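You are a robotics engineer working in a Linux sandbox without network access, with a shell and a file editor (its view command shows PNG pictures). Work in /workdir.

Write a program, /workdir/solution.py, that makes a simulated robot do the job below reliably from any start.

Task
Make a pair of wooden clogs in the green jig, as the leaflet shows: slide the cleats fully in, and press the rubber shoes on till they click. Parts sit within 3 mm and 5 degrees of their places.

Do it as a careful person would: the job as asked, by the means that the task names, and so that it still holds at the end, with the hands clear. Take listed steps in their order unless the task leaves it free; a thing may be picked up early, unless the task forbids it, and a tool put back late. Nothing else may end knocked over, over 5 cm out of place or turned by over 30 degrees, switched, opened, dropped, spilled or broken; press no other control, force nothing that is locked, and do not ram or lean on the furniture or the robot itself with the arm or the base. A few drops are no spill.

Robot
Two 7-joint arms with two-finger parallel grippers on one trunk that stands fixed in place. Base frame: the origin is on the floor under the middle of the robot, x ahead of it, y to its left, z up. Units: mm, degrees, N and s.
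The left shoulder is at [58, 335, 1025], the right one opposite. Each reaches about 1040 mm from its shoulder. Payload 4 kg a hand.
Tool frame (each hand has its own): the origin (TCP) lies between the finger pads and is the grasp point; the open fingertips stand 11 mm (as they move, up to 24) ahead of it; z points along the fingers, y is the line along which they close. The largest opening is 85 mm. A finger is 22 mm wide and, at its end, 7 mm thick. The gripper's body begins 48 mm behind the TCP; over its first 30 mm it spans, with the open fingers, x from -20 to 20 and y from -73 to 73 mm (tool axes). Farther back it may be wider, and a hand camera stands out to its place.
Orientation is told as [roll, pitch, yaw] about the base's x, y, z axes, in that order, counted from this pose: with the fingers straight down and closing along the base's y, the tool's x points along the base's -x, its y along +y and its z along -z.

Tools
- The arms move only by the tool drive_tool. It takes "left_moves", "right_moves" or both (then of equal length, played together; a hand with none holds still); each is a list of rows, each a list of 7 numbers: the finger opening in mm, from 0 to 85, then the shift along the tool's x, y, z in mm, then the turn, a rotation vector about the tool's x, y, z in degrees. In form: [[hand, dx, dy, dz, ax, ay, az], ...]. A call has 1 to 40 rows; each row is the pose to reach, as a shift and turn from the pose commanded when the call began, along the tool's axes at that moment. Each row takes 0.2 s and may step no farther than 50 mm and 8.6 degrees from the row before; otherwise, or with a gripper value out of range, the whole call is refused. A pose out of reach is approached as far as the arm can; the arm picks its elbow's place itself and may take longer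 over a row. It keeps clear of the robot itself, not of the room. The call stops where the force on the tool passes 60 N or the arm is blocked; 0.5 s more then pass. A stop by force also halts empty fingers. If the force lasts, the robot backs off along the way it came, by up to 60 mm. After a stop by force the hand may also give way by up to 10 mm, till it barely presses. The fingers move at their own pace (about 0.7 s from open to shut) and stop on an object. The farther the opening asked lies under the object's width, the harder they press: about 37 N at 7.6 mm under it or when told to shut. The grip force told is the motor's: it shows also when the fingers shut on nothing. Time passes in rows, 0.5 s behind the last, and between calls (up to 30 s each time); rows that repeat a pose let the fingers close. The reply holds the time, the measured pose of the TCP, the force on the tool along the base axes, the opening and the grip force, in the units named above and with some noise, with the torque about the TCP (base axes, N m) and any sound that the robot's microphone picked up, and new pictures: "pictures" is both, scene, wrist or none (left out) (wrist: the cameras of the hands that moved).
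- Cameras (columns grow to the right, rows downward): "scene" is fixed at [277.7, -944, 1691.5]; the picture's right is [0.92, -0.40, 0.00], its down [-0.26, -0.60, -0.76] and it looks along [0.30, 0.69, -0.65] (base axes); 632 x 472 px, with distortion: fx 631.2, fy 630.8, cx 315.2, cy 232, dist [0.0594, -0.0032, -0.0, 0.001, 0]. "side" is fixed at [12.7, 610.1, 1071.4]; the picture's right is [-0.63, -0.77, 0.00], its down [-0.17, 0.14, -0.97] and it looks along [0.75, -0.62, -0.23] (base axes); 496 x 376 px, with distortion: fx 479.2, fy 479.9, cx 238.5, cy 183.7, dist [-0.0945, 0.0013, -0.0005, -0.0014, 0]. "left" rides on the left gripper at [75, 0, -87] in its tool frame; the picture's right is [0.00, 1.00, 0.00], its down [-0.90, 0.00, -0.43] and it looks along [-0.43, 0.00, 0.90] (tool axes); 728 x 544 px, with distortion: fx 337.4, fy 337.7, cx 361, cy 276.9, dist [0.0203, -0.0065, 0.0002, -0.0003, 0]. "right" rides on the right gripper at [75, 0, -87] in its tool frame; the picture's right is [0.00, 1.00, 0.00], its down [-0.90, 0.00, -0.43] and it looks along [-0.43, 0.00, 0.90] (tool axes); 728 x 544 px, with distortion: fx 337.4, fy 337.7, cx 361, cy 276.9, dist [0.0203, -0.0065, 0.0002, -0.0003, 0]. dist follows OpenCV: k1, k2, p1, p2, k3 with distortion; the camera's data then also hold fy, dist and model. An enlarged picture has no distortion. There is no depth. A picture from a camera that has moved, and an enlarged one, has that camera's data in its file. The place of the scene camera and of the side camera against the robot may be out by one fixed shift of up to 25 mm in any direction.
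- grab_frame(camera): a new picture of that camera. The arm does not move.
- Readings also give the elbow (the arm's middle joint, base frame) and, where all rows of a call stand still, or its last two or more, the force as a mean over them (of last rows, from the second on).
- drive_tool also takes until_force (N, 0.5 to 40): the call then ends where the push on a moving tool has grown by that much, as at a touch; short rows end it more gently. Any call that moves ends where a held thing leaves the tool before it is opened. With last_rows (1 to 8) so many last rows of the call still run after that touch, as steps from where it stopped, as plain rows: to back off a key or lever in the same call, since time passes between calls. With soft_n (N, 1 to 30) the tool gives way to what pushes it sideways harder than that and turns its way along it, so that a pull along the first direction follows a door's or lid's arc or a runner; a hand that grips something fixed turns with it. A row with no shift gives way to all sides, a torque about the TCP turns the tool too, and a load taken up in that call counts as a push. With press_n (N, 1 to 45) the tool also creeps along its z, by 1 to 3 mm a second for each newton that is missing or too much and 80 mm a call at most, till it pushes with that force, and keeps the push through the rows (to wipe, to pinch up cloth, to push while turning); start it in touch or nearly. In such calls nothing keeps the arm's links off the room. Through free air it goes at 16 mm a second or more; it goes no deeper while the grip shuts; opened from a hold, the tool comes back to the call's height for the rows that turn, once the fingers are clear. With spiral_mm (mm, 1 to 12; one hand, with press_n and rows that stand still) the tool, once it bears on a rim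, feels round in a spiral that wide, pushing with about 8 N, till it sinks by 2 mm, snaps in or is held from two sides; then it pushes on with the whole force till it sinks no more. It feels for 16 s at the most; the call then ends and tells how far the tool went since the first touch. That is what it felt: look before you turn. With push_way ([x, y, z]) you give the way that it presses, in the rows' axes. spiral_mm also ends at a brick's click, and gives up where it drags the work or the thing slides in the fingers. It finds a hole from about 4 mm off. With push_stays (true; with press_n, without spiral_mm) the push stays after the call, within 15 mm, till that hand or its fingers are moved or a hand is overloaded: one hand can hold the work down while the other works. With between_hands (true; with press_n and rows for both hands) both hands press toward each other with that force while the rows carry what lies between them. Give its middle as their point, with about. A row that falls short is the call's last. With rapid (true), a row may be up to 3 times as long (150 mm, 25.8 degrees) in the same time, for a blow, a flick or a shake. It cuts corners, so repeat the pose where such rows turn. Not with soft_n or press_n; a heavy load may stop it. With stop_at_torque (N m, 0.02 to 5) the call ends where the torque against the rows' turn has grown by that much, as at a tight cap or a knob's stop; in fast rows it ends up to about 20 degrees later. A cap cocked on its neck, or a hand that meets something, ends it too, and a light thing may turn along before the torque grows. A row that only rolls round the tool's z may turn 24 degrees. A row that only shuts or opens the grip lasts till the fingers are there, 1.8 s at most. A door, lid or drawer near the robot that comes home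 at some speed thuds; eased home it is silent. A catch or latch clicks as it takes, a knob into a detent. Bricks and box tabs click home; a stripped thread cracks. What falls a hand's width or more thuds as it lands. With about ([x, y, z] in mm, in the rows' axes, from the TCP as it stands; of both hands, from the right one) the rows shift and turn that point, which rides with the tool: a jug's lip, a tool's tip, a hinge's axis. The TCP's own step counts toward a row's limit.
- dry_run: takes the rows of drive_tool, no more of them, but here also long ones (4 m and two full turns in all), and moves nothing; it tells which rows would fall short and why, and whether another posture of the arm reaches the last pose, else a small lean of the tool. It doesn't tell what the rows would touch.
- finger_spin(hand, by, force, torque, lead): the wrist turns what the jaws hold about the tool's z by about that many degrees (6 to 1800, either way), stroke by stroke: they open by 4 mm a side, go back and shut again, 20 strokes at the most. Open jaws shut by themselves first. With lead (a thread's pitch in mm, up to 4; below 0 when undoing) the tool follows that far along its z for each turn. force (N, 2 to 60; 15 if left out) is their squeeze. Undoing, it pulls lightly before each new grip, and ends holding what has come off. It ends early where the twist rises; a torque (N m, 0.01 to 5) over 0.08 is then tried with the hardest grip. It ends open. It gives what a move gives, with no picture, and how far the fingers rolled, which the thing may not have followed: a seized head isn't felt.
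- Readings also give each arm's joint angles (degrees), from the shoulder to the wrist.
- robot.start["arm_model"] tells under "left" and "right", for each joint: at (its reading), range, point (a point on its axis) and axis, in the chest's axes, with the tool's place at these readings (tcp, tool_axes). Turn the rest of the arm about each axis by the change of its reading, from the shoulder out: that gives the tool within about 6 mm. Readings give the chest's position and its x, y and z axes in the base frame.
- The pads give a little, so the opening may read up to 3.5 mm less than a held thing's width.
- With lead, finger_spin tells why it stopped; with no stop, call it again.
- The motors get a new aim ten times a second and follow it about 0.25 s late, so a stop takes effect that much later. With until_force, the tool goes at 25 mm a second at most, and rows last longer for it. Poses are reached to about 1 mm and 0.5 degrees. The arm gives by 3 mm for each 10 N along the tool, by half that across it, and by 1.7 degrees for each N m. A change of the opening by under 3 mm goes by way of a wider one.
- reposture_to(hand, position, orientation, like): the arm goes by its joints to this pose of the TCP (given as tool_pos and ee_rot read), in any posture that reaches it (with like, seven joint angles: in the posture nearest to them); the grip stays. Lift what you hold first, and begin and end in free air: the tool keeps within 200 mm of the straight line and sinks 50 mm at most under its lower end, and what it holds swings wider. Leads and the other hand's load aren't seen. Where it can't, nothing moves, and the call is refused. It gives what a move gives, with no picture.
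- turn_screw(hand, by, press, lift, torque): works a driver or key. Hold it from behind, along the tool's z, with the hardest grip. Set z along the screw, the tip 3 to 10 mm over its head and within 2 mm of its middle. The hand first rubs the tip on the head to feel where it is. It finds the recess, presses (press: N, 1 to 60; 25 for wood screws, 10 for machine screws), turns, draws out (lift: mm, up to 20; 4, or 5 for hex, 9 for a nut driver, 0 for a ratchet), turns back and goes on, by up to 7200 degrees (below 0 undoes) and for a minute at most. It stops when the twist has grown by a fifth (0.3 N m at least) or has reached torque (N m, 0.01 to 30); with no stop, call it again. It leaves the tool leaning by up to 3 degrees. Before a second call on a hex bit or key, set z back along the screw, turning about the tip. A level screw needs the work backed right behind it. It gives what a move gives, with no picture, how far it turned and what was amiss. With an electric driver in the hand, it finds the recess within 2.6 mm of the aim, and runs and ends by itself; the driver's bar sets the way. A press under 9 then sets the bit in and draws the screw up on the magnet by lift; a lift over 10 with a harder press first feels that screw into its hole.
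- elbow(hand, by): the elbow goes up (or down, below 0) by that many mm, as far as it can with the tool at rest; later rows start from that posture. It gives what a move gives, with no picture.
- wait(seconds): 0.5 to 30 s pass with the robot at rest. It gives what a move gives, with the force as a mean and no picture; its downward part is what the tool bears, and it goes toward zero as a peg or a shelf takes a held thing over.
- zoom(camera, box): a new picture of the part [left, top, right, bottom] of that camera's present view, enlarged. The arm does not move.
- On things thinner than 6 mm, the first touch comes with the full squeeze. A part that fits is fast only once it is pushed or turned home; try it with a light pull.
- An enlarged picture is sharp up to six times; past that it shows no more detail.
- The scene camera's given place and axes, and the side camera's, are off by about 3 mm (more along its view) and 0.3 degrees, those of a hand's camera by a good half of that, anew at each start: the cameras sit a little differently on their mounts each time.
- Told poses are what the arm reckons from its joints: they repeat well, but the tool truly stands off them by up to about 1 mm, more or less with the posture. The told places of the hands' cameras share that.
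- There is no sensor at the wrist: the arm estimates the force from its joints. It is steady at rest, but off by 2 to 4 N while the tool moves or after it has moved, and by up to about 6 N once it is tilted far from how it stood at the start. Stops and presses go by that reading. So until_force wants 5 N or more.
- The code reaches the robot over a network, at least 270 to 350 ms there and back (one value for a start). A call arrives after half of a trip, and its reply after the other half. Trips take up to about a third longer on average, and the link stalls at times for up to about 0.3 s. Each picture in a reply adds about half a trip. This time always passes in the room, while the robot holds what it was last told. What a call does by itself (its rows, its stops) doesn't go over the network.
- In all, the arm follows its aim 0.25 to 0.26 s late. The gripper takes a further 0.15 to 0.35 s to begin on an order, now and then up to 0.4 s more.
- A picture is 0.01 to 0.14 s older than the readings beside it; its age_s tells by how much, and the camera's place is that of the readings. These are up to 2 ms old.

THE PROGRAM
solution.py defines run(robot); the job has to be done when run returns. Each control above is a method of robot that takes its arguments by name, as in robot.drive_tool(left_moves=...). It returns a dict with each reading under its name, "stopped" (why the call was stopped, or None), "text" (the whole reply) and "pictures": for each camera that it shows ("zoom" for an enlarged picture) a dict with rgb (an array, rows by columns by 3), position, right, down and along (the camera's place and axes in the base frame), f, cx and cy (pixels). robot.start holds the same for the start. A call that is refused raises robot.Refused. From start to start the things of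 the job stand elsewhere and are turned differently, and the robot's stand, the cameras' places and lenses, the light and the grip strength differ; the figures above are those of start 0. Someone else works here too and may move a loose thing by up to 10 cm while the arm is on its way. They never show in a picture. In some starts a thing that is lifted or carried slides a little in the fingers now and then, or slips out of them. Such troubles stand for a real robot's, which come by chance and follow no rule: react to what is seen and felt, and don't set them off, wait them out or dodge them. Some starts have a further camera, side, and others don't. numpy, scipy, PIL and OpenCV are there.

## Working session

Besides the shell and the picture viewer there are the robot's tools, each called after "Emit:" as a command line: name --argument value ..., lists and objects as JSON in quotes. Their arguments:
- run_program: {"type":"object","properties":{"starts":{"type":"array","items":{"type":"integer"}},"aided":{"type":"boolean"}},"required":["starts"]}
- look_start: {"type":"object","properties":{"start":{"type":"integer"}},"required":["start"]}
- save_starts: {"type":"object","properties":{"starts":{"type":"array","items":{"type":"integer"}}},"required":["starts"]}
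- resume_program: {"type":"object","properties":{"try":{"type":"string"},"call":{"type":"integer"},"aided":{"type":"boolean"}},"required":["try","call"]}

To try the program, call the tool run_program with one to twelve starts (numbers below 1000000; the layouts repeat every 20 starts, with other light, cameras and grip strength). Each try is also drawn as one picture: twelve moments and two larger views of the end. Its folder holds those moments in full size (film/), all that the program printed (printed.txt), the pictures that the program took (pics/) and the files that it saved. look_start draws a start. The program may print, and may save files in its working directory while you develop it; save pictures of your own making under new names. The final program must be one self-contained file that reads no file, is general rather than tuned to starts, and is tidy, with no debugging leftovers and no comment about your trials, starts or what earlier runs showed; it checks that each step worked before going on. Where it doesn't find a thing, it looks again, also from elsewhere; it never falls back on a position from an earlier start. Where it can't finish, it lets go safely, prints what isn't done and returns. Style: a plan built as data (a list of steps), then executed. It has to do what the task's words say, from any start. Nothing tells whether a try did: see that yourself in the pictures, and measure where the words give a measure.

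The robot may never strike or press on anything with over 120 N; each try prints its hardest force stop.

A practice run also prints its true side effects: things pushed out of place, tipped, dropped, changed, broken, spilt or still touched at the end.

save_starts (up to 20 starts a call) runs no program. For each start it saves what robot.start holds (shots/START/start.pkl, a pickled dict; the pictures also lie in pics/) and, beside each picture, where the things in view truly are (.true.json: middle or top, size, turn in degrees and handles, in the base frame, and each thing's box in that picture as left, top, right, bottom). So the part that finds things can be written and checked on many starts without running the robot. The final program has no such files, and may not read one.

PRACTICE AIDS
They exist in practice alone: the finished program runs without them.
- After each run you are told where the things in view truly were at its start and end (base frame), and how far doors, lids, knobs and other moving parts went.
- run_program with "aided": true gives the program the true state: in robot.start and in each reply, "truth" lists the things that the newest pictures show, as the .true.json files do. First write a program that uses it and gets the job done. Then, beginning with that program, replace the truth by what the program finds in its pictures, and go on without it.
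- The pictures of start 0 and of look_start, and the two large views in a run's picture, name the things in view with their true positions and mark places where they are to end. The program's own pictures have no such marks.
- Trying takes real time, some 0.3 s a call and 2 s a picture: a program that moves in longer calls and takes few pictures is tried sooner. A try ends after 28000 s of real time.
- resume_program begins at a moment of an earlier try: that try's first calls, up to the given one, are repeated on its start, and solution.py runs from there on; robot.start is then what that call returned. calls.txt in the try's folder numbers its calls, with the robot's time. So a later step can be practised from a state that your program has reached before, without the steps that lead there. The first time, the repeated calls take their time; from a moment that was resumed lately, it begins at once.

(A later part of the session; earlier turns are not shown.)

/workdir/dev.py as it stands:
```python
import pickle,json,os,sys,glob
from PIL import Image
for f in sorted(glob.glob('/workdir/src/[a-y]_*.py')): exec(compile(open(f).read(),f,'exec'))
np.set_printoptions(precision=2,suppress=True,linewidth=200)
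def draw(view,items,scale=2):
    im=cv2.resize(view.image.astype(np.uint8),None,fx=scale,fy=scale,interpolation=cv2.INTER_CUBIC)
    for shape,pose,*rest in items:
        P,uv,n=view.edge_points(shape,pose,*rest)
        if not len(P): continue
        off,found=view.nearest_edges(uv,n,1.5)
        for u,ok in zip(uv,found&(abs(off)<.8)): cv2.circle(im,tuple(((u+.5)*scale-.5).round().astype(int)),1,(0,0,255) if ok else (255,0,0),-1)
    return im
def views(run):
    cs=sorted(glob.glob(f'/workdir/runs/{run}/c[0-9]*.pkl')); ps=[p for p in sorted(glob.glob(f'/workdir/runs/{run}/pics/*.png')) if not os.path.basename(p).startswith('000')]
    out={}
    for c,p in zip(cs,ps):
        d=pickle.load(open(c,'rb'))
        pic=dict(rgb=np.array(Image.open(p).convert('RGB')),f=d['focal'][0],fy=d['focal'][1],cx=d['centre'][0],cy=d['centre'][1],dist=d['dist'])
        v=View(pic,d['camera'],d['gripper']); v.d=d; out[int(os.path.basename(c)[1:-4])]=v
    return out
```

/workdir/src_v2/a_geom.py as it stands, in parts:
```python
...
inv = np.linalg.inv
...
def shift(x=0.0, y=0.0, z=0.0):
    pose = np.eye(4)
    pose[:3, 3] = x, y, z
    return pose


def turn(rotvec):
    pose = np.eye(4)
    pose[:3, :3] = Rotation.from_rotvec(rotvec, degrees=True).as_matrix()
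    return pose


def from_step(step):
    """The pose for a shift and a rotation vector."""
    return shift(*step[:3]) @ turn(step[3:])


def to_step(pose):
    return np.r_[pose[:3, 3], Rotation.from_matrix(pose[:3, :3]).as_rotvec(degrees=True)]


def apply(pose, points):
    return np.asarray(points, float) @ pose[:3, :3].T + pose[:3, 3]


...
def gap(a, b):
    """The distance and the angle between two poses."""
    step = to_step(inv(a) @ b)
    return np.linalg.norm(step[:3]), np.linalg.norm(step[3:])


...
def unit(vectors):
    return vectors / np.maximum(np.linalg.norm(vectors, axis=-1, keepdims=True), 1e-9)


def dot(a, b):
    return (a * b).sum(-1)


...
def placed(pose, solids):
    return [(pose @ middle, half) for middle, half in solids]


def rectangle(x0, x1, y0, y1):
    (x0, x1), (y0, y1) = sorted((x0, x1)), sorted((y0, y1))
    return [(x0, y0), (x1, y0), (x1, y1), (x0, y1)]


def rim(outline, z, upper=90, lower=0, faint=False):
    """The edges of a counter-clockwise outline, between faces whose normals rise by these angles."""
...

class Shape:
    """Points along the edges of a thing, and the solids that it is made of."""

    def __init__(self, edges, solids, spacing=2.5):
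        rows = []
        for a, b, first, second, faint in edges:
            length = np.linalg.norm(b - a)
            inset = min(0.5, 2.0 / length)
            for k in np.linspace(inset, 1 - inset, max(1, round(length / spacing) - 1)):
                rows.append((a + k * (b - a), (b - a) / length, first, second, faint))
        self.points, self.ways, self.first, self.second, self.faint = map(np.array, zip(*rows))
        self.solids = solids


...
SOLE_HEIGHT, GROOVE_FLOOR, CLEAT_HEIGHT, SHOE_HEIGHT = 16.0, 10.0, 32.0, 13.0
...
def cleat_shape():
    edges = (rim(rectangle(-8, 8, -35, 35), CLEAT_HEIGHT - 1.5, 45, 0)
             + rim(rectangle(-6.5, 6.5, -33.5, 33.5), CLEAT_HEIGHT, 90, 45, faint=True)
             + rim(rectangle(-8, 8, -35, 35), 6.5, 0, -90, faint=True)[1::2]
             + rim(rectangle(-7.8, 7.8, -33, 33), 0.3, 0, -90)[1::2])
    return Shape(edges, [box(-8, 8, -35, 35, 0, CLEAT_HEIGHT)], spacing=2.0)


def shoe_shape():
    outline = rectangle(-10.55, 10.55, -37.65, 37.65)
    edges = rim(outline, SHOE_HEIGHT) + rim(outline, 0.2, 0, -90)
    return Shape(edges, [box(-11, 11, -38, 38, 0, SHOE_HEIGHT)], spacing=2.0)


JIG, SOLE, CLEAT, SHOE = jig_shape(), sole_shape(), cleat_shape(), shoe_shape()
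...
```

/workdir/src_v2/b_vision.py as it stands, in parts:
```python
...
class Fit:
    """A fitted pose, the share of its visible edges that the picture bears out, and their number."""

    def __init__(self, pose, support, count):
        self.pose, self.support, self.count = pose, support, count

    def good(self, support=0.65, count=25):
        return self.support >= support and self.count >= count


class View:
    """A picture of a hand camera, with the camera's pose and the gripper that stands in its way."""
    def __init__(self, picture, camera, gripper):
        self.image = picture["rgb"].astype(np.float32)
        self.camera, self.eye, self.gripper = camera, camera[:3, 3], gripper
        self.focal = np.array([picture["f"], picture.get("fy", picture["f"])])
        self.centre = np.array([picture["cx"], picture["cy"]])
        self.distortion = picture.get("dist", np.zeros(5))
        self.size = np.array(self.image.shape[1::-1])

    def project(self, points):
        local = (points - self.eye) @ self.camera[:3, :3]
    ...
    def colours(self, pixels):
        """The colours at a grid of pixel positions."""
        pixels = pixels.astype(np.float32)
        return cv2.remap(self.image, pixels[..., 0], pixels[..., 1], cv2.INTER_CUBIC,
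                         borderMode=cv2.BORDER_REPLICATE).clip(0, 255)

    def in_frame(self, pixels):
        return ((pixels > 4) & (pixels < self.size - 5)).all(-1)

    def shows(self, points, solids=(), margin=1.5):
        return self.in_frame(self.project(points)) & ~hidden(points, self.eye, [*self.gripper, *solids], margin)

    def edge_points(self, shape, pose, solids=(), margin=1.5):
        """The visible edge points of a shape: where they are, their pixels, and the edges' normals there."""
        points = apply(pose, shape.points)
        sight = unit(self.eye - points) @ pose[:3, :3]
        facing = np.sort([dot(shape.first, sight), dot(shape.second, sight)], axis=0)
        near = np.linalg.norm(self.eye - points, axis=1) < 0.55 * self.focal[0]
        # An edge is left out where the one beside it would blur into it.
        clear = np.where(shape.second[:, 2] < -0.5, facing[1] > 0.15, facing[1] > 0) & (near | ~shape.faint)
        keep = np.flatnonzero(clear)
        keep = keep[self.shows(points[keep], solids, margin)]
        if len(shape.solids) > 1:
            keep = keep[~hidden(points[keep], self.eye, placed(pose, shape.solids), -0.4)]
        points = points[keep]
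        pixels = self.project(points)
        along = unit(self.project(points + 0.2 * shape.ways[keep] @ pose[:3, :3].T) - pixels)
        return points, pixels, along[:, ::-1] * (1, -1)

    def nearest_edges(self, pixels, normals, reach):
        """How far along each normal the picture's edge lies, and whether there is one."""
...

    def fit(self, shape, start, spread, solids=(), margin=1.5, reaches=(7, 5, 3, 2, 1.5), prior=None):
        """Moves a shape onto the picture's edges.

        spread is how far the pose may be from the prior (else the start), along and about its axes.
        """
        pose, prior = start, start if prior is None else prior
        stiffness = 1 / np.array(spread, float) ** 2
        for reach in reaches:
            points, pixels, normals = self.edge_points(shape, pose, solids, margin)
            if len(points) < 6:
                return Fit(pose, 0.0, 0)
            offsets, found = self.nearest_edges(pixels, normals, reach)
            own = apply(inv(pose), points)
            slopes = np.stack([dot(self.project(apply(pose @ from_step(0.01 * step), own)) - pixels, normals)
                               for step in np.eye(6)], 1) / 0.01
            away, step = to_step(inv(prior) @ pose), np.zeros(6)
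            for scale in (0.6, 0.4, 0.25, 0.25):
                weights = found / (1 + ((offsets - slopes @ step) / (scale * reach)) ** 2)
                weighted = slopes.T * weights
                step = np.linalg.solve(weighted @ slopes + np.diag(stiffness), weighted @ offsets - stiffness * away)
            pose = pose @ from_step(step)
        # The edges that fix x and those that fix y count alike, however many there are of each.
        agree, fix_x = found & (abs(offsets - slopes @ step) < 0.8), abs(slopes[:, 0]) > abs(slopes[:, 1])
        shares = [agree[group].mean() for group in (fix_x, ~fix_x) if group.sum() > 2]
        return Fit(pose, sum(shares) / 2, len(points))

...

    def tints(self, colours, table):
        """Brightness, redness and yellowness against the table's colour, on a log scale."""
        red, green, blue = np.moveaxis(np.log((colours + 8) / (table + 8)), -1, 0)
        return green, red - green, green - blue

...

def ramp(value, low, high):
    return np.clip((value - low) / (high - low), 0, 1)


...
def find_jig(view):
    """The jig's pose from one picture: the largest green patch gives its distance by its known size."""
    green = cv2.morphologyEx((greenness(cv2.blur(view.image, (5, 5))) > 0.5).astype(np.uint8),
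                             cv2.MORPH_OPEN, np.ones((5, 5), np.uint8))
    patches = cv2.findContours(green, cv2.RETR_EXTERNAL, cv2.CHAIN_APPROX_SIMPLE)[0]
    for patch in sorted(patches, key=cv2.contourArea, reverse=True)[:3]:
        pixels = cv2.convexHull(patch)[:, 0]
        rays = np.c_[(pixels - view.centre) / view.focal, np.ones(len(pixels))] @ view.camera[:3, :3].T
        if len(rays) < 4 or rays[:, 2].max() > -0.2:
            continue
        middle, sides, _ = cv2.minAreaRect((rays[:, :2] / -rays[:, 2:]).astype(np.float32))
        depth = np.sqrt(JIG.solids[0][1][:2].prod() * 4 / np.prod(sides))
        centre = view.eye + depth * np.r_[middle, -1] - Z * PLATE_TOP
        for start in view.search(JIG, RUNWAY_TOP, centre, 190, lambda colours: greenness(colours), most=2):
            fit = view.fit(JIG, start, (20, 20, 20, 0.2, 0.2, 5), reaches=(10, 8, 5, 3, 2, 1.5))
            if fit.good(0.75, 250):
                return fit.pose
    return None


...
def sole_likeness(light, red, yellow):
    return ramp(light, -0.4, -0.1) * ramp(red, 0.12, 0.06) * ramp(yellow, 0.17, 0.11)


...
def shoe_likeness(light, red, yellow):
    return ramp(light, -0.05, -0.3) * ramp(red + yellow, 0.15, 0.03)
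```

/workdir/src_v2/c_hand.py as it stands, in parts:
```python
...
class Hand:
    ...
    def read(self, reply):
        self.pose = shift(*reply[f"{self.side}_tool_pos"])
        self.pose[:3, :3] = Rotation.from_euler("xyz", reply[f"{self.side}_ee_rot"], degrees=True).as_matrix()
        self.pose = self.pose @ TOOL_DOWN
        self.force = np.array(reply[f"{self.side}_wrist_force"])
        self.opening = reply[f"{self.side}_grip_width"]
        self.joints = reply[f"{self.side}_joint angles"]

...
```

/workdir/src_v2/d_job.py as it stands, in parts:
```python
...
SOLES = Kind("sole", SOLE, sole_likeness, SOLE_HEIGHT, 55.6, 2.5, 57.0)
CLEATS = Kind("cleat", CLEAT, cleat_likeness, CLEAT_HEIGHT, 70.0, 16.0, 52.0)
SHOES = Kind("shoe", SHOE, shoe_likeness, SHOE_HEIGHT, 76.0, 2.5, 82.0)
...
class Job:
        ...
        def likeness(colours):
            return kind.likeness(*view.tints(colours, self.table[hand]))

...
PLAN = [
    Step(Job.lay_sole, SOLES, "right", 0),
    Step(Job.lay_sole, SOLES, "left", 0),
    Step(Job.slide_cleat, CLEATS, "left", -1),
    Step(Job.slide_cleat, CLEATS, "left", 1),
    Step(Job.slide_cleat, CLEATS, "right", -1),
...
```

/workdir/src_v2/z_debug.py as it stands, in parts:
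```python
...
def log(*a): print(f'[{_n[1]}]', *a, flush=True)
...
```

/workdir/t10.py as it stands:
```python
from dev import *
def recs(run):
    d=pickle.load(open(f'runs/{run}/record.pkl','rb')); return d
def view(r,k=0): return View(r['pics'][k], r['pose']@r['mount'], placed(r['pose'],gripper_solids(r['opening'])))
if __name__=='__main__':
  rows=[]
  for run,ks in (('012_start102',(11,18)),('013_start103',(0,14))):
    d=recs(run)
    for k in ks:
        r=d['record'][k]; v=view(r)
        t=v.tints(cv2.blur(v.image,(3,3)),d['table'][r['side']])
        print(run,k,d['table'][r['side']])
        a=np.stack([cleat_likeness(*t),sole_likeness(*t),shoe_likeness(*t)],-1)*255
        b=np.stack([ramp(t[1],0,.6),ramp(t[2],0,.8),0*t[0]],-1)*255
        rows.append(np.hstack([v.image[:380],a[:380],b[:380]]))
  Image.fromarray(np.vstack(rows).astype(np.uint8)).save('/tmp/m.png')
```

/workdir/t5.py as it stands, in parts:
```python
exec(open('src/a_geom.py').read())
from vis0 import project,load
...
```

```bash
cd /workdir && python3 - <<'EOF'
import re
s=open('src/a_geom.py').read()
s=s.replace('''class Shape:
''','''def corners(x, y, z0, z1):
    """The upright edges of a block with these half sizes."""
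    return [(np.array([i * x, j * y, z0]), np.array([i * x, j * y, z1]), i * X, j * Y, False)
            for i, j in product((-1, 1), repeat=2)]


class Shape:
''')
s=s.replace('''             + rim(rectangle(-8, 8, -35, 35), 6.5, 0, -90, faint=True)[1::2]
             + rim(rectangle(-7.8, 7.8, -33, 33), 0.3, 0, -90)[1::2])
''','''             + rim(rectangle(-8, 8, -35, 35), 6.5, 0, -90, faint=True)[1::2]
             + rim(rectangle(-7.8, 7.8, -33, 33), 0.3, 0, -90)[1::2]
             + corners(8, 35, 7.5, CLEAT_HEIGHT - 1.5))
''')
s=s.replace('''    edges = rim(outline, SHOE_HEIGHT) + rim(outline, 0.2, 0, -90)
''','''    hollow = rim(rectangle(-8.2, 8.2, -35.2, 35.2), 1.0, -90, -90)
    edges = rim(outline, SHOE_HEIGHT) + rim(outline, 0.2, 0, -90) + corners(10.6, 37.7, 0, SHOE_HEIGHT) + hollow
''')
open('src/a_geom.py','w').write(s)

s=open('src/b_vision.py').read()
a=s.index('    def fit(self, shape, start'); b=s.index('    def tints(self')
s=s[:a]+'''    def misfit(self, shape, pose, reach, solids, margin):
        """For each visible edge point: how a step of the pose moves it, how far off the picture's edge
        lies, whether there is one, and whether its own edge runs along the shape's y."""
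        keep, pixels, normals = self.edge_points(shape, pose, solids, margin)
        offsets, found = self.nearest_edges(pixels, normals, reach) if len(keep) else (np.zeros(0), keep > 0)
        slopes = [dot(self.project(apply(pose @ from_step(0.01 * step), shape.points[keep])) - pixels, normals) / 0.01
                  for step in np.eye(6)]
        return np.stack(slopes, 1), offsets, found, abs(shape.ways[keep, 1]) > 0.7

'''+s[b:]
s=s.replace('''        points = points[keep]
        pixels = self.project(points)
        along = unit(self.project(points + 0.2 * shape.ways[keep] @ pose[:3, :3].T) - pixels)
        return points, pixels, along[:, ::-1] * (1, -1)''','''        pixels = self.project(points[keep])
        along = unit(self.project(points[keep] + 0.2 * shape.ways[keep] @ pose[:3, :3].T) - pixels)
        return keep, pixels, along[:, ::-1] * (1, -1)''')
s=s.replace("where they are, their pixels","their numbers, their pixels")
s=s.replace('''def ramp(value''','''def fit(views, shape, start, spread, solids=(), margin=1.5, reaches=(7, 5, 3, 2, 1.5)):
    """Moves a shape onto the edges in the views. spread is how far off the start may be, by axis."""
    pose, stiffness = start, 1 / np.array(spread, float) ** 2
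    for reach in reaches:
        misfits = [view.misfit(shape, pose, reach, solids, margin) for view in views]
        slopes, offsets, found, lengthwise = map(np.concatenate, zip(*misfits))
        if len(found) < 6:
            return Fit(pose, 0.0, 0)
        away, step = to_step(inv(start) @ pose), np.zeros(6)
        for scale in (0.6, 0.4, 0.25, 0.25):
            weighted = slopes.T * found / (1 + ((offsets - slopes @ step) / (scale * reach)) ** 2)
            step = np.linalg.solve(weighted @ slopes + np.diag(stiffness), weighted @ offsets - stiffness * away)
        pose = pose @ from_step(step)
    # The edges along y and the others count alike, however many there are of each.
    agree = found & (abs(offsets - slopes @ step) < 0.8)
    shares = [agree[group].mean() for group in (lengthwise, ~lengthwise) if group.sum() > 2]
    return Fit(pose, sum(shares) / 2, len(agree), 2 * agree.sum() - len(agree))


def best_fit(view, shape, starts, spread, enough, **options):
    """The best fit from these starts; one that stays at the first start is believed more readily."""
    best, best_merit = None, -1.0
    for start in starts:
        found = fit([view], shape, start, spread, **options)
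        merit = found.support * found.good(0) - 0.1 * (max(gap(found.pose, starts[0])) > 1.8)
        if merit > best_merit:
            best, best_merit = found, merit
        if best_merit >= enough:
            break
    return best


def ramp(value''')
s=s.replace('''    def __init__(self, pose, support, count):
        self.pose, self.support, self.count = pose, support, count''','''    def __init__(self, pose, support, count, evidence=0):
        self.pose, self.support, self.count, self.evidence = pose, support, count, evidence''')
s=s.replace('''        red, green, blue = np.moveaxis(np.log((colours + 8) / (table + 8)), -1, 0)
        return green, red - green, green - blue''','''        red, green, blue = np.moveaxis(np.log((colours + 8) / (table + 8)), -1, 0)
        return np.log((colours[..., 1] + 8) / (self.brightness + 8)), red - green, green - blue''')
s=s.replace('''        self.size = np.array(self.image.shape[1::-1])
''','''        self.size = np.array(self.image.shape[1::-1])
        self.brightness = np.median(self.image[:self.size[1] // 2, :, 1])
''')
s=s.replace("fit = view.fit(JIG, start,","found = fit([view], JIG, start,").replace("""if fit.good(0.75, 250):
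                return fit.pose""","""if found.good(0.75, 250):
                return found.pose""")
s=s.replace("ramp(light, -0.4, -0.1) * ramp(red, 0.12, 0.06)","ramp(light, 0.1, 0.35) * ramp(red, 0.12, 0.06)")
s=s.replace("ramp(light, -0.05, -0.3) * ramp(red + yellow, 0.15, 0.03)","ramp(light, -0.15, -0.45) * ramp(red, -0.2, -0.13) * ramp(yellow, 0.05, -0.05)")
open('src/b_vision.py','w').write(s)
EOF
sed -i 's/P,uv,n=view.edge_points/P,uv,n=view.edge_points/' dev.py; python3 t10.py
```

```text
012_start102 11 [140.33 124.36 107.34]
012_start102 18 [140.33 124.36 107.34]
013_start103 0 [191.68 164.67 134.45]
013_start103 14 [147.82 126.76 102.56]
```

View /tmp/m.png

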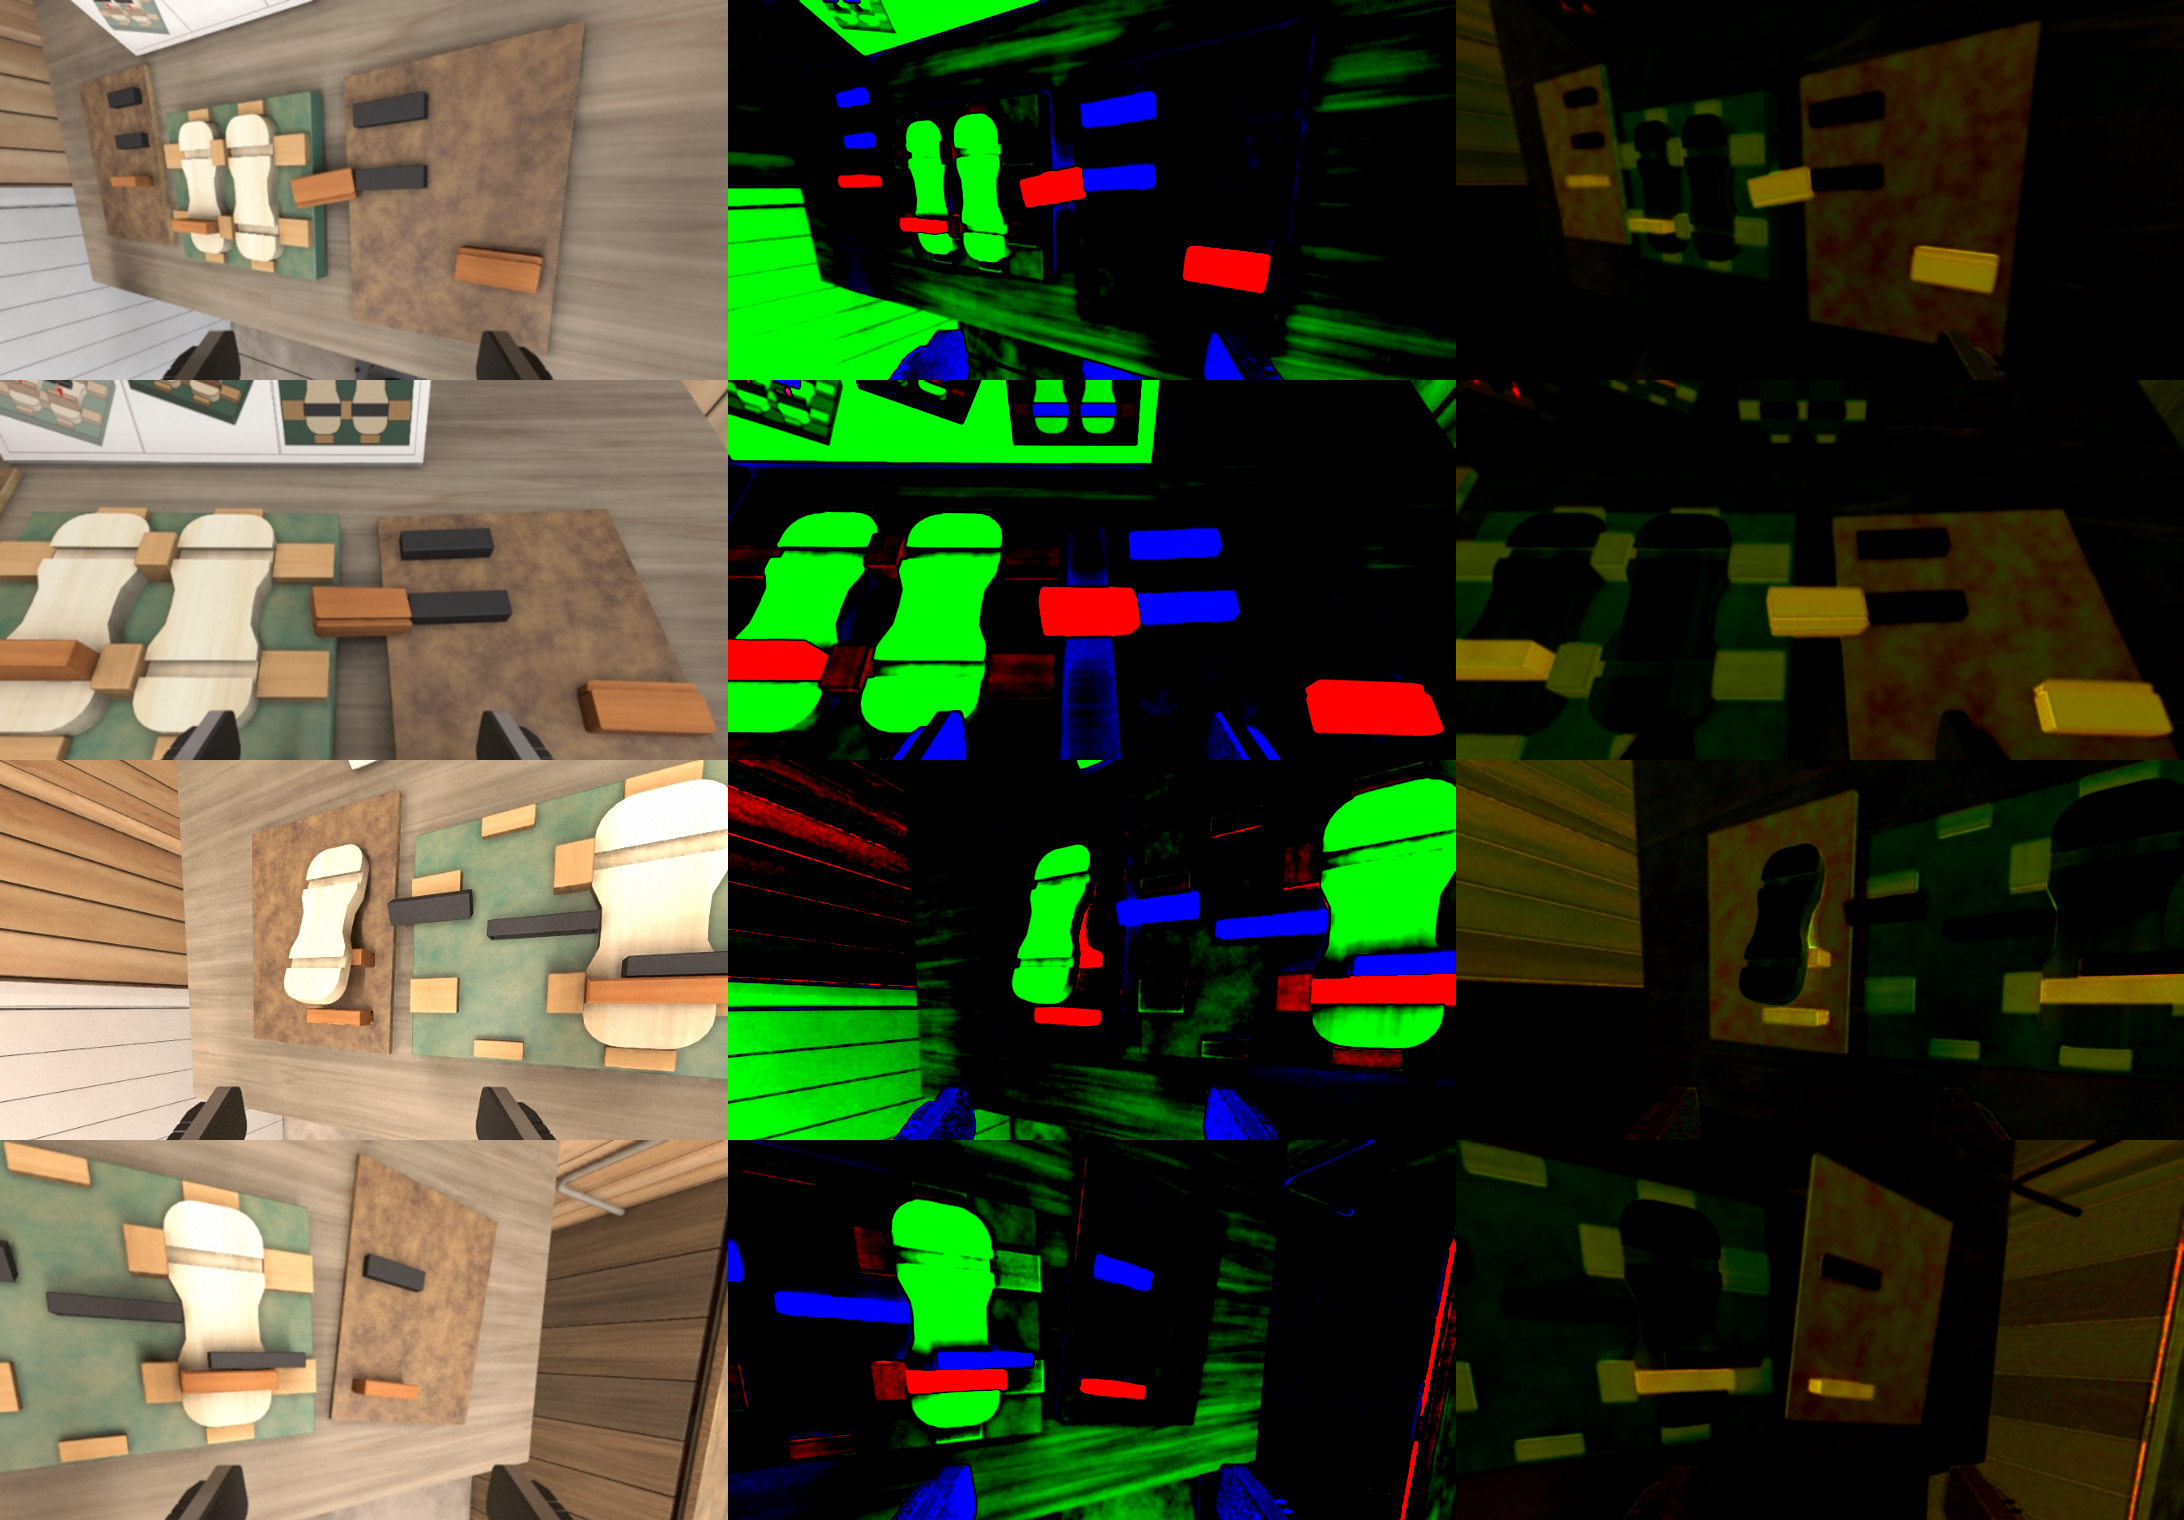

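```bash
cd /workdir && sed -i 's/ramp(light, 0.1, 0.35)/ramp(light, 0.15, 0.35)/' src/b_vision.py && python3 - <<'EOF'
s=open('src/a_geom.py').read()
s=s.replace('''def rectangle(''','''def inside(points, solids, margin=0.0):
    """Which points lie in one of the solids, grown by the margin."""
    mask = np.zeros(points.shape[:-1], bool)
    for pose, half in solids:
        mask |= (abs((points - pose[:3, 3]) @ pose[:3, :3]) < half + margin).all(-1)
    return mask


def grid(*steps):
    return np.stack(np.meshgrid(*steps, indexing="ij"), -1)


def rectangle(''')
open('src/a_geom.py','w').write(s)
EOF
cat > t12.py <<'EOF'
from t10 import *
import time
def hull(views, likeness, centre, radius, solids, step=3.0):
    span = np.arange(-radius, radius + 1, step)
    points = (grid(span, span, np.arange(2, 90, step)) + centre).reshape(-1, 3)
    pixels = [view.project(points) for view in views]
    alike = []
    for view, at in zip(views, pixels):
        m = likeness(view, cv2.blur(view.image, (3, 3))) > 0.5
        col, row = np.clip(at.round().astype(int), 0, view.size - 1).T
        alike.append(m[row, col] & view.in_frame(at))
    alike = np.array(alike)
    keep = alike.sum(0) >= 2
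    points, alike = points[keep], alike[:, keep]
    shown = np.array([view.shows(points, solids) for view in views])
    return points[((alike & shown).sum(0) >= 2) & ~(shown & ~alike).any(0)]

def rods(points, length, radius, most=4):
    random, found = np.random.default_rng(0), []
    def within(middle, way):
        along = dot(points - middle, way)
        return (abs(along) < length / 2) & (dot(points - middle, points - middle) - along ** 2 < radius ** 2)
    while len(points) > 60 and len(found) < most:
        best = None
        for a in points[random.integers(len(points), size=150)]:
            near = points[np.linalg.norm(points - a, axis=1) < length * 0.55]
            for _ in range(2):
                middle = near.mean(0)
                way = np.linalg.eigh((near - middle).T @ (near - middle))[1][:, 2]
                member = within(middle, way); near = points[member]
                if not len(near): break
            if best is None or member.sum() > best[2].sum(): best = middle, way, member
        if best[2].sum() < 60: break
        found.append((best[0], best[1], best[2].sum()))
        points = points[~best[2]]
    return found
KD = dict(sole=(SOLES, 0, 170, 38), cleat=(CLEATS, 1, 72, 19), shoe=(SHOES, 1, 78, 14))
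def lies(views, kind, axis, middle, way, solids, scale=1):
    mid = shift(z=kind.height / 2)
    side = unit(np.cross(Z, way)); R = np.c_[way, side, np.cross(way, side)]
    if axis: R = R @ turn(Z * 90)[:3, :3]
    P = shift(*middle); P[:3, :3] = R
    ax = np.eye(3)[axis]
    def refine(start):
        joint = fit(views, kind.shape, start, (8, 8, 8, 15, 15, 15), solids, -0.3, np.array((9, 7, 5, 4, 3, 2)) * scale)
        fs = [fit([v], kind.shape, joint.pose, (.7, .7, .7, 1, 1, 1), solids, -0.3, (2 * scale, 1.5 * scale, 1.5)) for v in views]
        n = sum(f.count for f in fs)
        return Fit(joint.pose, sum(f.support * f.count for f in fs) / max(n, 1), n, sum(f.evidence for f in fs))
    rolls = (0, -25, 25) if kind is SOLES else range(0, 180, 30)
    fits = [refine(P @ turn(ax * r) @ inv(mid)) for r in rolls]
    b = max(fits, key=lambda f: f.evidence)
    if kind is not SOLES:
        fits += [refine(b.pose @ mid @ turn(ax * r) @ inv(mid)) for r in (0, 90, 180, 270)]
    return fits
def desc(kind, f):
    p = f.pose @ shift(z=kind.height / 2)
    return f'{p[:3,3]} top {p[:3,2]} sup {f.support:.2f} n {f.count} ev {f.evidence}'
if __name__=='__main__':
  zoom=int(sys.argv[2]) if len(sys.argv)>2 else 0
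  for run in sys.argv[1].split(','):
    d = recs(run); J = d['jig']
    solids = placed(J, JIG.solids) + [s for i, p in d['fitted'].items() for s in placed(J @ p, PLAN[i].kind.shape.solids)]
    groups = {}
    for r in d['record']: groups.setdefault((r['side'], r['name']), []).append(r)
    for (side, name), rs in groups.items():
        if len(rs) < 3: continue
        survey = name == 'survey'
        if zoom and survey: continue
        vs = [view(r, zoom) for r in rs[:3]]
        if zoom:
            for v, r in zip(vs, rs): v.brightness = view(r).brightness
        print('==', run, side, name, len(vs))
        out = []
        for nm, (kind, axis, L, R) in KD.items():
            if not survey and nm not in name: continue
            t0 = time.time()
            pts = hull(vs, lambda v, c: kind.likeness(*v.tints(c, d['table'][side])), np.r_[rs[0]['target'][:2], J[2, 3]], 210 if survey else L * .8, solids)
            for m, w, n in rods(pts, L, R, 4 if survey else 1):
                fs = lies(vs, kind, axis, m, w, solids, 2.5 if zoom else 1)
                b = max(fs, key=lambda f: f.evidence)
                print('  ', nm, m, w, n, '->', desc(kind, b), [int(f.evidence) for f in fs])
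                out.append((kind.shape, b.pose, solids, -0.3))
            print('   t', round(time.time() - t0, 1), len(pts))
        if survey: print([ (t['name'][-5:], t['centre'], t['tilt']) for t in rs[0]['truth'] if t['name'][-4:] in ('sole','leat','shoe')])
EOF
python3 t12.py 012_start102,013_start103
```

```text
== 012_start102 left dovetailed cleat [718. 222. 765.] 3
   cleat [717.5  223.8  764.29] [-0.   -1.    0.01] 1802 -> [717.91 222.9  763.23] top [-0. -0.  1.] sup 0.96 n 366 ev 344 [344, 344, 94, -18, 26, -80, 344, 48, 198, 4]
   t 0.7 2157
== 012_start102 right dovetailed cleat [ 643. -354.  757.] 3
   cleat [ 642.76 -354.38  758.06] [0.01 1.   0.03] 2573 -> [ 642.32 -354.56  756.95] top [-0.99  0.03 -0.11] sup 0.94 n 346 ev 308 [-25, -65, 306, 308, 178, 100, 308, 54, 90, -31]
   t 0.7 3070
== 012_start102 right dovetailed cleat [ 712. -169.  767.] 3
   cleat [ 711.47 -170.42  766.08] [ 0.2  -0.86 -0.47] 2512 -> [ 711.23 -169.45  766.45] top [0.98 0.17 0.05] sup 0.93 n 350 ev 308 [-95, -11, 308, 302, 136, -106, 300, -23, 202, 39]
   t 0.8 2991
== 012_start102 right rubber shoe [ 722. -243.  755.] 3
   shoe [ 722.21 -245.28  755.84] [ 0.07 -0.99 -0.08] 1328 -> [ 722.25 -243.15  754.54] top [-0.04 -0.    1.  ] sup 0.87 n 379 ev 313 [313, 313, 44, 55, -113, 209, 311, 57, 209, -67]
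   t 0.9 2559
== 013_start103 left survey 3
   sole [736.88 201.34 781.55] [-0.95  0.03  0.3 ] 12908 -> [736.74 200.79 780.77] top [ 0.29 -0.01  0.96] sup 0.99 n 654 ev 642 [642, 642, 642]
   sole [884.61   2.2  788.3 ] [ 0.26 -0.85 -0.46] 1875 -> [891.86   2.36 787.24] top [ 0.49 -0.25  0.84] sup 0.46 n 152 ev -12 [-175, -12, -167]
   sole [741.09 -37.5  799.52] [-0.99 -0.03  0.16] 472 -> [738.75 -36.68 801.1 ] top [ 0.12 -0.08  0.99] sup 0.36 n 633 ev -173 [-173, -277, -201]
   sole [745.5  204.27 749.26] [-0.99  0.1   0.  ] 354 -> [745.86 204.29 749.71] top [0.07 0.29 0.95] sup 0.36 n 654 ev -172 [-190, -236, -172]
   t 1.8 15923
   cleat [637.57 197.86 768.69] [-0.06 -0.98  0.19] 1190 -> [639.27 195.22 764.78] top [-0.01  0.    1.  ] sup 0.88 n 398 ev 306 [306, 80, 70, 108, 86, 44, 302, 77, 258, 22]
   cleat [640.8  214.28 768.49] [ 0.04 -0.01  1.  ] 135 -> [639.57 213.49 764.  ] top [-0.04 -0.98  0.21] sup 0.56 n 341 ev 67 [-56, -28, 51, 36, -24, -70, 29, -40, 67, 8]
   cleat [634.32 174.89 762.79] [-0.15 -0.16 -0.98] 69 -> [632.32 174.86 761.43] top [-0.02 -1.    0.04] sup 0.57 n 367 ev 65 [-90, 65, 64, -64, -50, -80, 62, -41, 38, -55]
   t 2.0 1443
   shoe [737.04  90.75 780.33] [0.04 1.   0.06] 895 -> [739.61  90.01 774.94] top [-0.51  0.02  0.86] sup 0.96 n 458 ev 436 [432, 434, 436, 124, 98, 91, 434, 96, 398, 52]
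   shoe [713.1   -2.86 777.69] [0.03 1.   0.08] 728 -> [713.31  -1.06 774.45] top [ 1.   -0.03  0.  ] sup 0.85 n 617 ev 463 [170, 55, 376, 372, 370, 159, 374, 157, 463, 15]
   t 1.7 1728
[(' sole', [737.0, 201.0, 781.0], 17), ('cleat', [639.0, 196.0, 765.0], 0), ('cleat', [702.0, 194.0, 765.0], 0), (' sole', [707.0, -67.0, 772.0], 0), ('cleat', [642.0, -235.0, 765.0], 0), ('cleat', [661.0, -67.0, 790.0], 0), (' shoe', [740.0, 90.0, 775.0], 32), (' shoe', [713.0, -1.0, 775.0], 90), (' shoe', [767.0, -252.0, 755.0], 0), (' shoe', [677.0, -91.0, 791.0], 90)]
== 013_start103 left clog sole [737. 201. 781.] 3
   sole [738.3  201.11 779.43] [-0.96  0.04  0.27] 14582 -> [736.71 200.79 780.31] top [ 0.28 -0.    0.96] sup 1.00 n 654 ev 652 [652, 652, 652]
   t 1.0 16472
== 013_start103 left rubber shoe [740.  90. 775.] 3
   shoe [737.63  90.8  778.76] [-0.04 -1.    0.  ] 957 -> [739.57  90.07 775.04] top [-0.51  0.02  0.86] sup 1.00 n 406 ev 402 [402, 134, 138, 36, 322, 324, 400, 64, 320, 77]
   t 0.8 1246
== 013_start103 left rubber shoe [713.  -1. 775.] 3
   shoe [712.46  -0.65 777.16] [-0.04 -1.   -0.  ] 739 -> [713.32  -0.95 774.17] top [ 1.   -0.03  0.01] sup 0.88 n 587 ev 481 [69, 187, 112, 481, 481, 99, 477, 194, 413, 116]
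   t 0.8 960
== 013_start103 right survey 3
   sole [705.68 -74.17 795.09] [-0.99  0.06 -0.08] 4516 -> [707.98 -67.11 785.71] top [-0.04  0.45  0.89] sup 0.44 n 437 ev -55 [-64, -104, -55]
   sole [875.18 -48.69 791.97] [-0.46 -0.82  0.33] 2106 -> [877.01 -40.11 785.65] top [0.58 0.03 0.81] sup 0.19 n 187 ev -123 [-221, -123, -229]
   sole [ 745.92 -103.65  794.6 ] [ 0.18  0.98 -0.03] 225 -> [ 742.28 -105.    797.5 ] top [0.14 0.04 0.99] sup 0.27 n 654 ev -328 [-328, -382, -332]
   sole [588.23 -65.46 805.23] [-0.65 -0.74 -0.19] 115 -> [588.19 -65.63 806.61] top [-0.1  -0.11  0.99] sup 0.17 n 620 ev -420 [-420, -445, -448]
   t 1.6 7057
   cleat [ 643.16 -234.4   765.32] [-0.14 -0.99 -0.  ] 1630 -> [ 643.15 -234.21  765.01] top [-0.  0.  1.] sup 0.94 n 398 ev 368 [368, 50, 46, 110, 140, 364, 366, 106, 364, 116]
   cleat [ 645.59 -219.74  760.84] [-0.02  0.04  1.  ] 138 -> [ 645.74 -215.31  766.45] top [-0.13 -0.99 -0.06] sup 0.45 n 339 ev -31 [-82, -69, -65, -138, -100, -78, -31, -141, -47, -108]
   cleat [ 640.44 -251.32  761.6 ] [-0.01  0.05  1.  ] 95 -> [ 640.12 -253.08  765.52] top [ 0.13  0.99 -0.09] sup 0.52 n 341 ev 29 [26, -17, -108, -114, -81, -26, -23, -50, 29, -68]
   cleat [661.49 -80.94 808.37] [-0.02  0.97  0.25] 91 -> [661.11 -74.22 802.81] top [-0.24  0.11 -0.96] sup 0.56 n 351 ev 55 [11, -134, 8, -67, 7, -36, 0, -52, 55, -25]
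   t 2.5 1957
   shoe [ 768.39 -252.19  756.44] [0.13 0.99 0.01] 1268 -> [ 767.75 -251.91  755.77] top [-0.05  0.01  1.  ] sup 0.94 n 416 ev 372 [372, 133, 149, 64, 20, 215, 372, 74, 215, 71]
   shoe [677.02 -86.78 793.85] [-0.01  1.   -0.  ] 805 -> [677.63 -89.81 790.81] top [ 1.    0.   -0.01] sup 0.89 n 384 ev 312 [104, 146, 215, 188, 29, 105, 187, 88, 312, 104]
   shoe [713.63 -15.63 778.21] [-0.03 -0.94  0.35] 346 -> [714.5   -0.39 775.12] top [ 1.   -0.03  0.04] sup 0.84 n 425 ev 323 [13, -45, 47, 249, 3, -64, 323, 44, 313, 95]
   shoe [ 767.32 -253.72  760.43] [ 0.25 -0.7  -0.67] 174 -> [ 767.75 -251.9   755.77] top [-0.05  0.01  1.  ] sup 0.95 n 416 ev 372 [-28, -142, -44, -245, -132, 28, 217, -89, 372, 77]
   t 3.0 2791
[(' sole', [737.0, 201.0, 781.0], 17), ('cleat', [639.0, 196.0, 765.0], 0), ('cleat', [702.0, 194.0, 765.0], 0), (' sole', [707.0, -67.0, 772.0], 0), ('cleat', [642.0, -235.0, 765.0], 0), ('cleat', [661.0, -67.0, 790.0], 0), (' shoe', [740.0, 90.0, 775.0], 32), (' shoe', [713.0, -1.0, 775.0], 90), (' shoe', [767.0, -252.0, 755.0], 0), (' shoe', [677.0, -91.0, 791.0], 90)]
== 013_start103 right rubber shoe [ 767. -252.  755.] 3
   shoe [ 767.63 -252.85  756.25] [0.11 0.99 0.06] 1294 -> [ 767.46 -251.81  755.39] top [-0.02  0.    1.  ] sup 0.96 n 406 ev 380 [380, 380, -8, 1, 25, 223, 380, -1, 225, 67]
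   t 0.8 1562
== 013_start103 right rubber shoe [677. -91. 791.] 3
   shoe [676.   -92.82 795.  ] [0.01 1.   0.07] 729 -> [677.13 -89.61 790.4 ] top [-1.    0.    0.01] sup 0.86 n 471 ev 341 [157, 155, 340, 341, -80, 62, 336, -34, 319, 59]
   t 0.7 817
```

```bash
cd /workdir && sed -i 's/1.0, -90, -90)$/1.0, -90, -90, faint=True)/' src/a_geom.py && python3 t12.py 012_start102,013_start103 1
```

```text
== 012_start102 left dovetailed cleat [718. 222. 765.] 3
   cleat [717.46 222.38 761.61] [-0.01  1.   -0.02] 1824 -> [717.55 222.44 763.69] top [ 0.01 -0.01  1.  ] sup 0.87 n 628 ev 406 [406, -206, -302, -235, -250, 186, 406, -241, 190, -377]
   t 1.1 2187
== 012_start102 right dovetailed cleat [ 643. -354.  757.] 3
   cleat [ 642.3  -353.    757.98] [0.01 1.   0.01] 2589 -> [ 642.52 -354.55  756.94] top [-1.    0.03 -0.  ] sup 0.82 n 568 ev 352 [-319, -291, 352, 350, -88, -149, 352, -212, -55, -321]
   t 1.2 3034
== 012_start102 right dovetailed cleat [ 712. -169.  767.] 3
   cleat [ 710.98 -170.93  766.82] [ 0.2  -0.86 -0.46] 2536 -> [ 711.08 -169.58  766.39] top [0.98 0.17 0.05] sup 0.88 n 671 ev 513 [-548, -225, -447, 513, -177, -406, 503, -259, -79, -350]
   t 1.2 3039
== 012_start102 right rubber shoe [ 722. -243.  755.] 3
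   shoe [ 721.28 -245.01  756.32] [ 0.05 -1.   -0.03] 1334 -> [ 721.97 -243.6   754.62] top [-0.02  0.    1.  ] sup 0.79 n 379 ev 273 [273, 269, 12, -45, -219, 87, 271, -43, 91, -39]
   t 1.0 1764
== 013_start103 left clog sole [737. 201. 781.] 3
   sole [740.29 200.78 781.39] [-0.94  0.03  0.34] 11391 -> [736.49 200.6  780.18] top [ 0.28 -0.01  0.96] sup 1.00 n 652 ev 652 [652, 652, 652]
   t 0.9 12317
== 013_start103 left rubber shoe [740.  90. 775.] 3
   shoe [737.87  92.93 778.31] [-0.07 -0.99  0.1 ] 1003 -> [739.29  89.82 774.74] top [-0.52  0.02  0.85] sup 0.89 n 406 ev 302 [-28, 4, -33, -54, -279, 49, 59, -31, 302, -109]
   t 1.0 1404
== 013_start103 left rubber shoe [713.  -1. 775.] 3
   shoe [711.76  -2.27 778.22] [-0.04 -1.   -0.03] 794 -> [713.09  -1.15 774.14] top [ 1.   -0.03  0.  ] sup 0.85 n 547 ev 427 [39, -20, 38, 427, -221, -59, 427, 9, 302, -113]
   t 1.0 1081
== 013_start103 right rubber shoe [ 767. -252.  755.] 3
   shoe [ 766.71 -251.92  757.58] [0.14 0.99 0.01] 1265 -> [ 767.3  -252.06  755.46] top [-0.01  0.    1.  ] sup 0.93 n 399 ev 357 [357, 208, -37, -269, -164, 123, 355, -136, 131, -224]
   t 1.0 1536
== 013_start103 right rubber shoe [677. -91. 791.] 3
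   shoe [676.47 -90.09 794.62] [0.02 1.   0.05] 825 -> [676.93 -89.8  790.38] top [-1.    0.    0.02] sup 0.80 n 436 ev 222 [-37, 82, -110, 222, -135, -170, 218, -180, 167, -17]
   t 0.9 974
```

```bash
cd /workdir && python3 - <<'EOF'
s=open('t10.py').read()
s=s.replace("def view(r,k=0): return View(r['pics'][k],","""def shrink(p,z=float(os.environ.get('ZF',2))):
    if p['f']<400: return p
    k=337*z/p['f']; im=cv2.resize(p['rgb'],None,fx=k,fy=k,interpolation=cv2.INTER_AREA)
    im=cv2.GaussianBlur(im,(0,0),.6); im=(im+np.random.default_rng(0).normal(0,2,im.shape)).clip(0,255)
    return dict(rgb=im,f=p['f']*k,cx=(p['cx']+.5)*k-.5,cy=(p['cy']+.5)*k-.5)
def view(r,k=0): return View(shrink(r['pics'][k]),""")
open('t10.py','w').write(s)
EOF
sed -i 's/2.5 if zoom else 1/1.6 if zoom else 1/' t12.py; python3 t12.py 012_start102,013_start103 1 | grep -v "^   t"; python3 -c "
from t10 import *
r=recs('013_start103')['record'][7]
for p in r['pics']: print({k:v for k,v in p.items() if k!='rgb'})"
```

```text
== 012_start102 left dovetailed cleat [718. 222. 765.] 3
   cleat [717.29 222.64 764.21] [-0.01  1.   -0.03] 1817 -> [717.61 222.39 763.73] top [ 0. -0.  1.] sup 0.84 n 628 ev 380 [380, -130, -182, -41, -290, 198, 380, -53, 194, -129]
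== 012_start102 right dovetailed cleat [ 643. -354.  757.] 3
   cleat [ 642.34 -352.44  758.18] [ 0.02  1.   -0.  ] 2594 -> [ 642.47 -354.56  756.92] top [-1.    0.03  0.  ] sup 0.87 n 568 ev 396 [-273, -219, 396, 392, 16, -145, 396, -82, 85, -265]
== 012_start102 right dovetailed cleat [ 712. -169.  767.] 3
   cleat [ 711.2  -170.32  766.  ] [ 0.2  -0.86 -0.47] 2533 -> [ 711.1  -169.59  766.4 ] top [0.98 0.17 0.05] sup 0.90 n 671 ev 527 [-439, -97, 527, 525, 41, -239, 525, -240, 73, -218]
== 012_start102 right rubber shoe [ 722. -243.  755.] 3
   shoe [ 721.33 -244.7   756.69] [ 0.05 -1.   -0.02] 1336 -> [ 721.93 -243.68  754.65] top [-0.03 -0.    1.  ] sup 0.88 n 379 ev 315 [315, 315, -11, -23, -157, 143, 315, -15, 147, -185]
== 013_start103 left clog sole [737. 201. 781.] 3
   sole [741.63 200.8  780.98] [-0.94  0.03  0.34] 11345 -> [736.49 200.51 780.1 ] top [ 0.29 -0.01  0.96] sup 1.00 n 652 ev 650 [650, 19, -176]
== 013_start103 left rubber shoe [740.  90. 775.] 3
   shoe [737.69  92.07 778.06] [-0.06 -0.99  0.09] 994 -> [739.31  89.86 774.94] top [-0.51  0.02  0.86] sup 0.97 n 406 ev 380 [380, 55, 65, -86, 200, 208, 378, -32, 206, -1]
== 013_start103 left rubber shoe [713.  -1. 775.] 3
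   shoe [711.89  -2.02 778.3 ] [-0.04 -1.   -0.02] 795 -> [713.07  -1.14 774.25] top [ 1.   -0.03  0.01] sup 0.85 n 582 ev 462 [32, 83, 64, 459, 456, 16, 462, 13, 385, 29]
== 013_start103 right rubber shoe [ 767. -252.  755.] 3
   shoe [ 766.77 -252.09  757.59] [0.14 0.99 0.01] 1256 -> [ 767.32 -252.07  755.47] top [-0.03  0.    1.  ] sup 0.96 n 411 ev 371 [371, 371, -23, -197, -124, 135, 371, -77, 133, 11]
== 013_start103 right rubber shoe [677. -91. 791.] 3
   shoe [676.5  -91.86 794.28] [0.02 1.   0.03] 825 -> [676.96 -89.87 790.7 ] top [-1.    0.01 -0.01] sup 0.87 n 453 ev 353 [2, 98, 348, 337, 353, -82, 330, -113, 225, 26]
{'position': array([606.1,  90.4, 984.6]), 'right': array([ 0., -1.,  0.]), 'down': array([-0.91, -0.  , -0.41]), 'along': array([ 0.41,  0.  , -0.91]), 'f': 337.4, 'cx': 361.0, 'cy': 276.9, 'fy': 337.7, 'dist': array([ 0.02, -0.01,  0.  , -0.  ,  0.  ]), 'model': 'radial', 'age_s': 0.098}
{'position': array([606.2,  90.4, 984.6]), 'right': array([ 0., -1.,  0.]), 'down': array([-0.91, -0.  , -0.41]), 'along': array([ 0.41,  0.  , -0.91]), 'f': 1224.5, 'cx': 360.1, 'cy': 444.5, 'age_s': 0.114}
```

```bash
cd /workdir && python3 - <<'EOF'
s=open('dev.py').read()
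s=s.replace("        if not len(P): continue","        if not len(uv): continue")
open('dev.py','w').write(s)
EOF
cat > t13.py <<'EOF'
from t12 import *
ims=[]
for run,ks,kind,c,top,way in (('013_start103',(9,10,18),SHOES,None,None,None),('012_start102',(13,18,5),CLEATS,None,None,None)):
  d=recs(run)
  for k in ks:
    r=d['record'][k]; rs=[q for q in d['record'] if q['name']==r['name']][:3]
    vs=[view(q,1) for q in rs]
    for v,q in zip(vs,rs): v.brightness=view(q).brightness
    J=d['jig']; solids = placed(J, JIG.solids) + [s for i, p in d['fitted'].items() for s in placed(J @ p, PLAN[i].kind.shape.solids)]
    _,axis,L,R=KD[kind.name]
    pts = hull(vs, lambda v, c: kind.likeness(*v.tints(c, d['table'][r['side']])), np.r_[rs[0]['target'][:2], J[2, 3]], L * .8, solids)
    m,w,n=rods(pts,L,R,1)[0]
    b=max(lies(vs,kind,axis,m,w,solids,1.6),key=lambda f:f.evidence)
    v=View(r['pics'][1], r['pose']@r['mount'], [])
    f=fit([v],kind.shape,b.pose,(.7,.7,.7,1,1,1),solids,-.3,(5,3,2))
    if kind is SHOES: v.image=(v.image*2.5).clip(0,255)
    im=draw(v,[(kind.shape,f.pose,solids,-.3)],2)
    u=(v.project(b.pose[:3,3])*2).astype(int)
    ims.append(im[max(0,u[1]-250):max(0,u[1]-250)+450,u[0]-500:u[0]+500])
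Image.fromarray(np.vstack([np.hstack([ims[i],ims[i+3]]) for i in range(3)])).save('/tmp/m.png')
EOF
python3 t13.py
```

```text
(no output)
```

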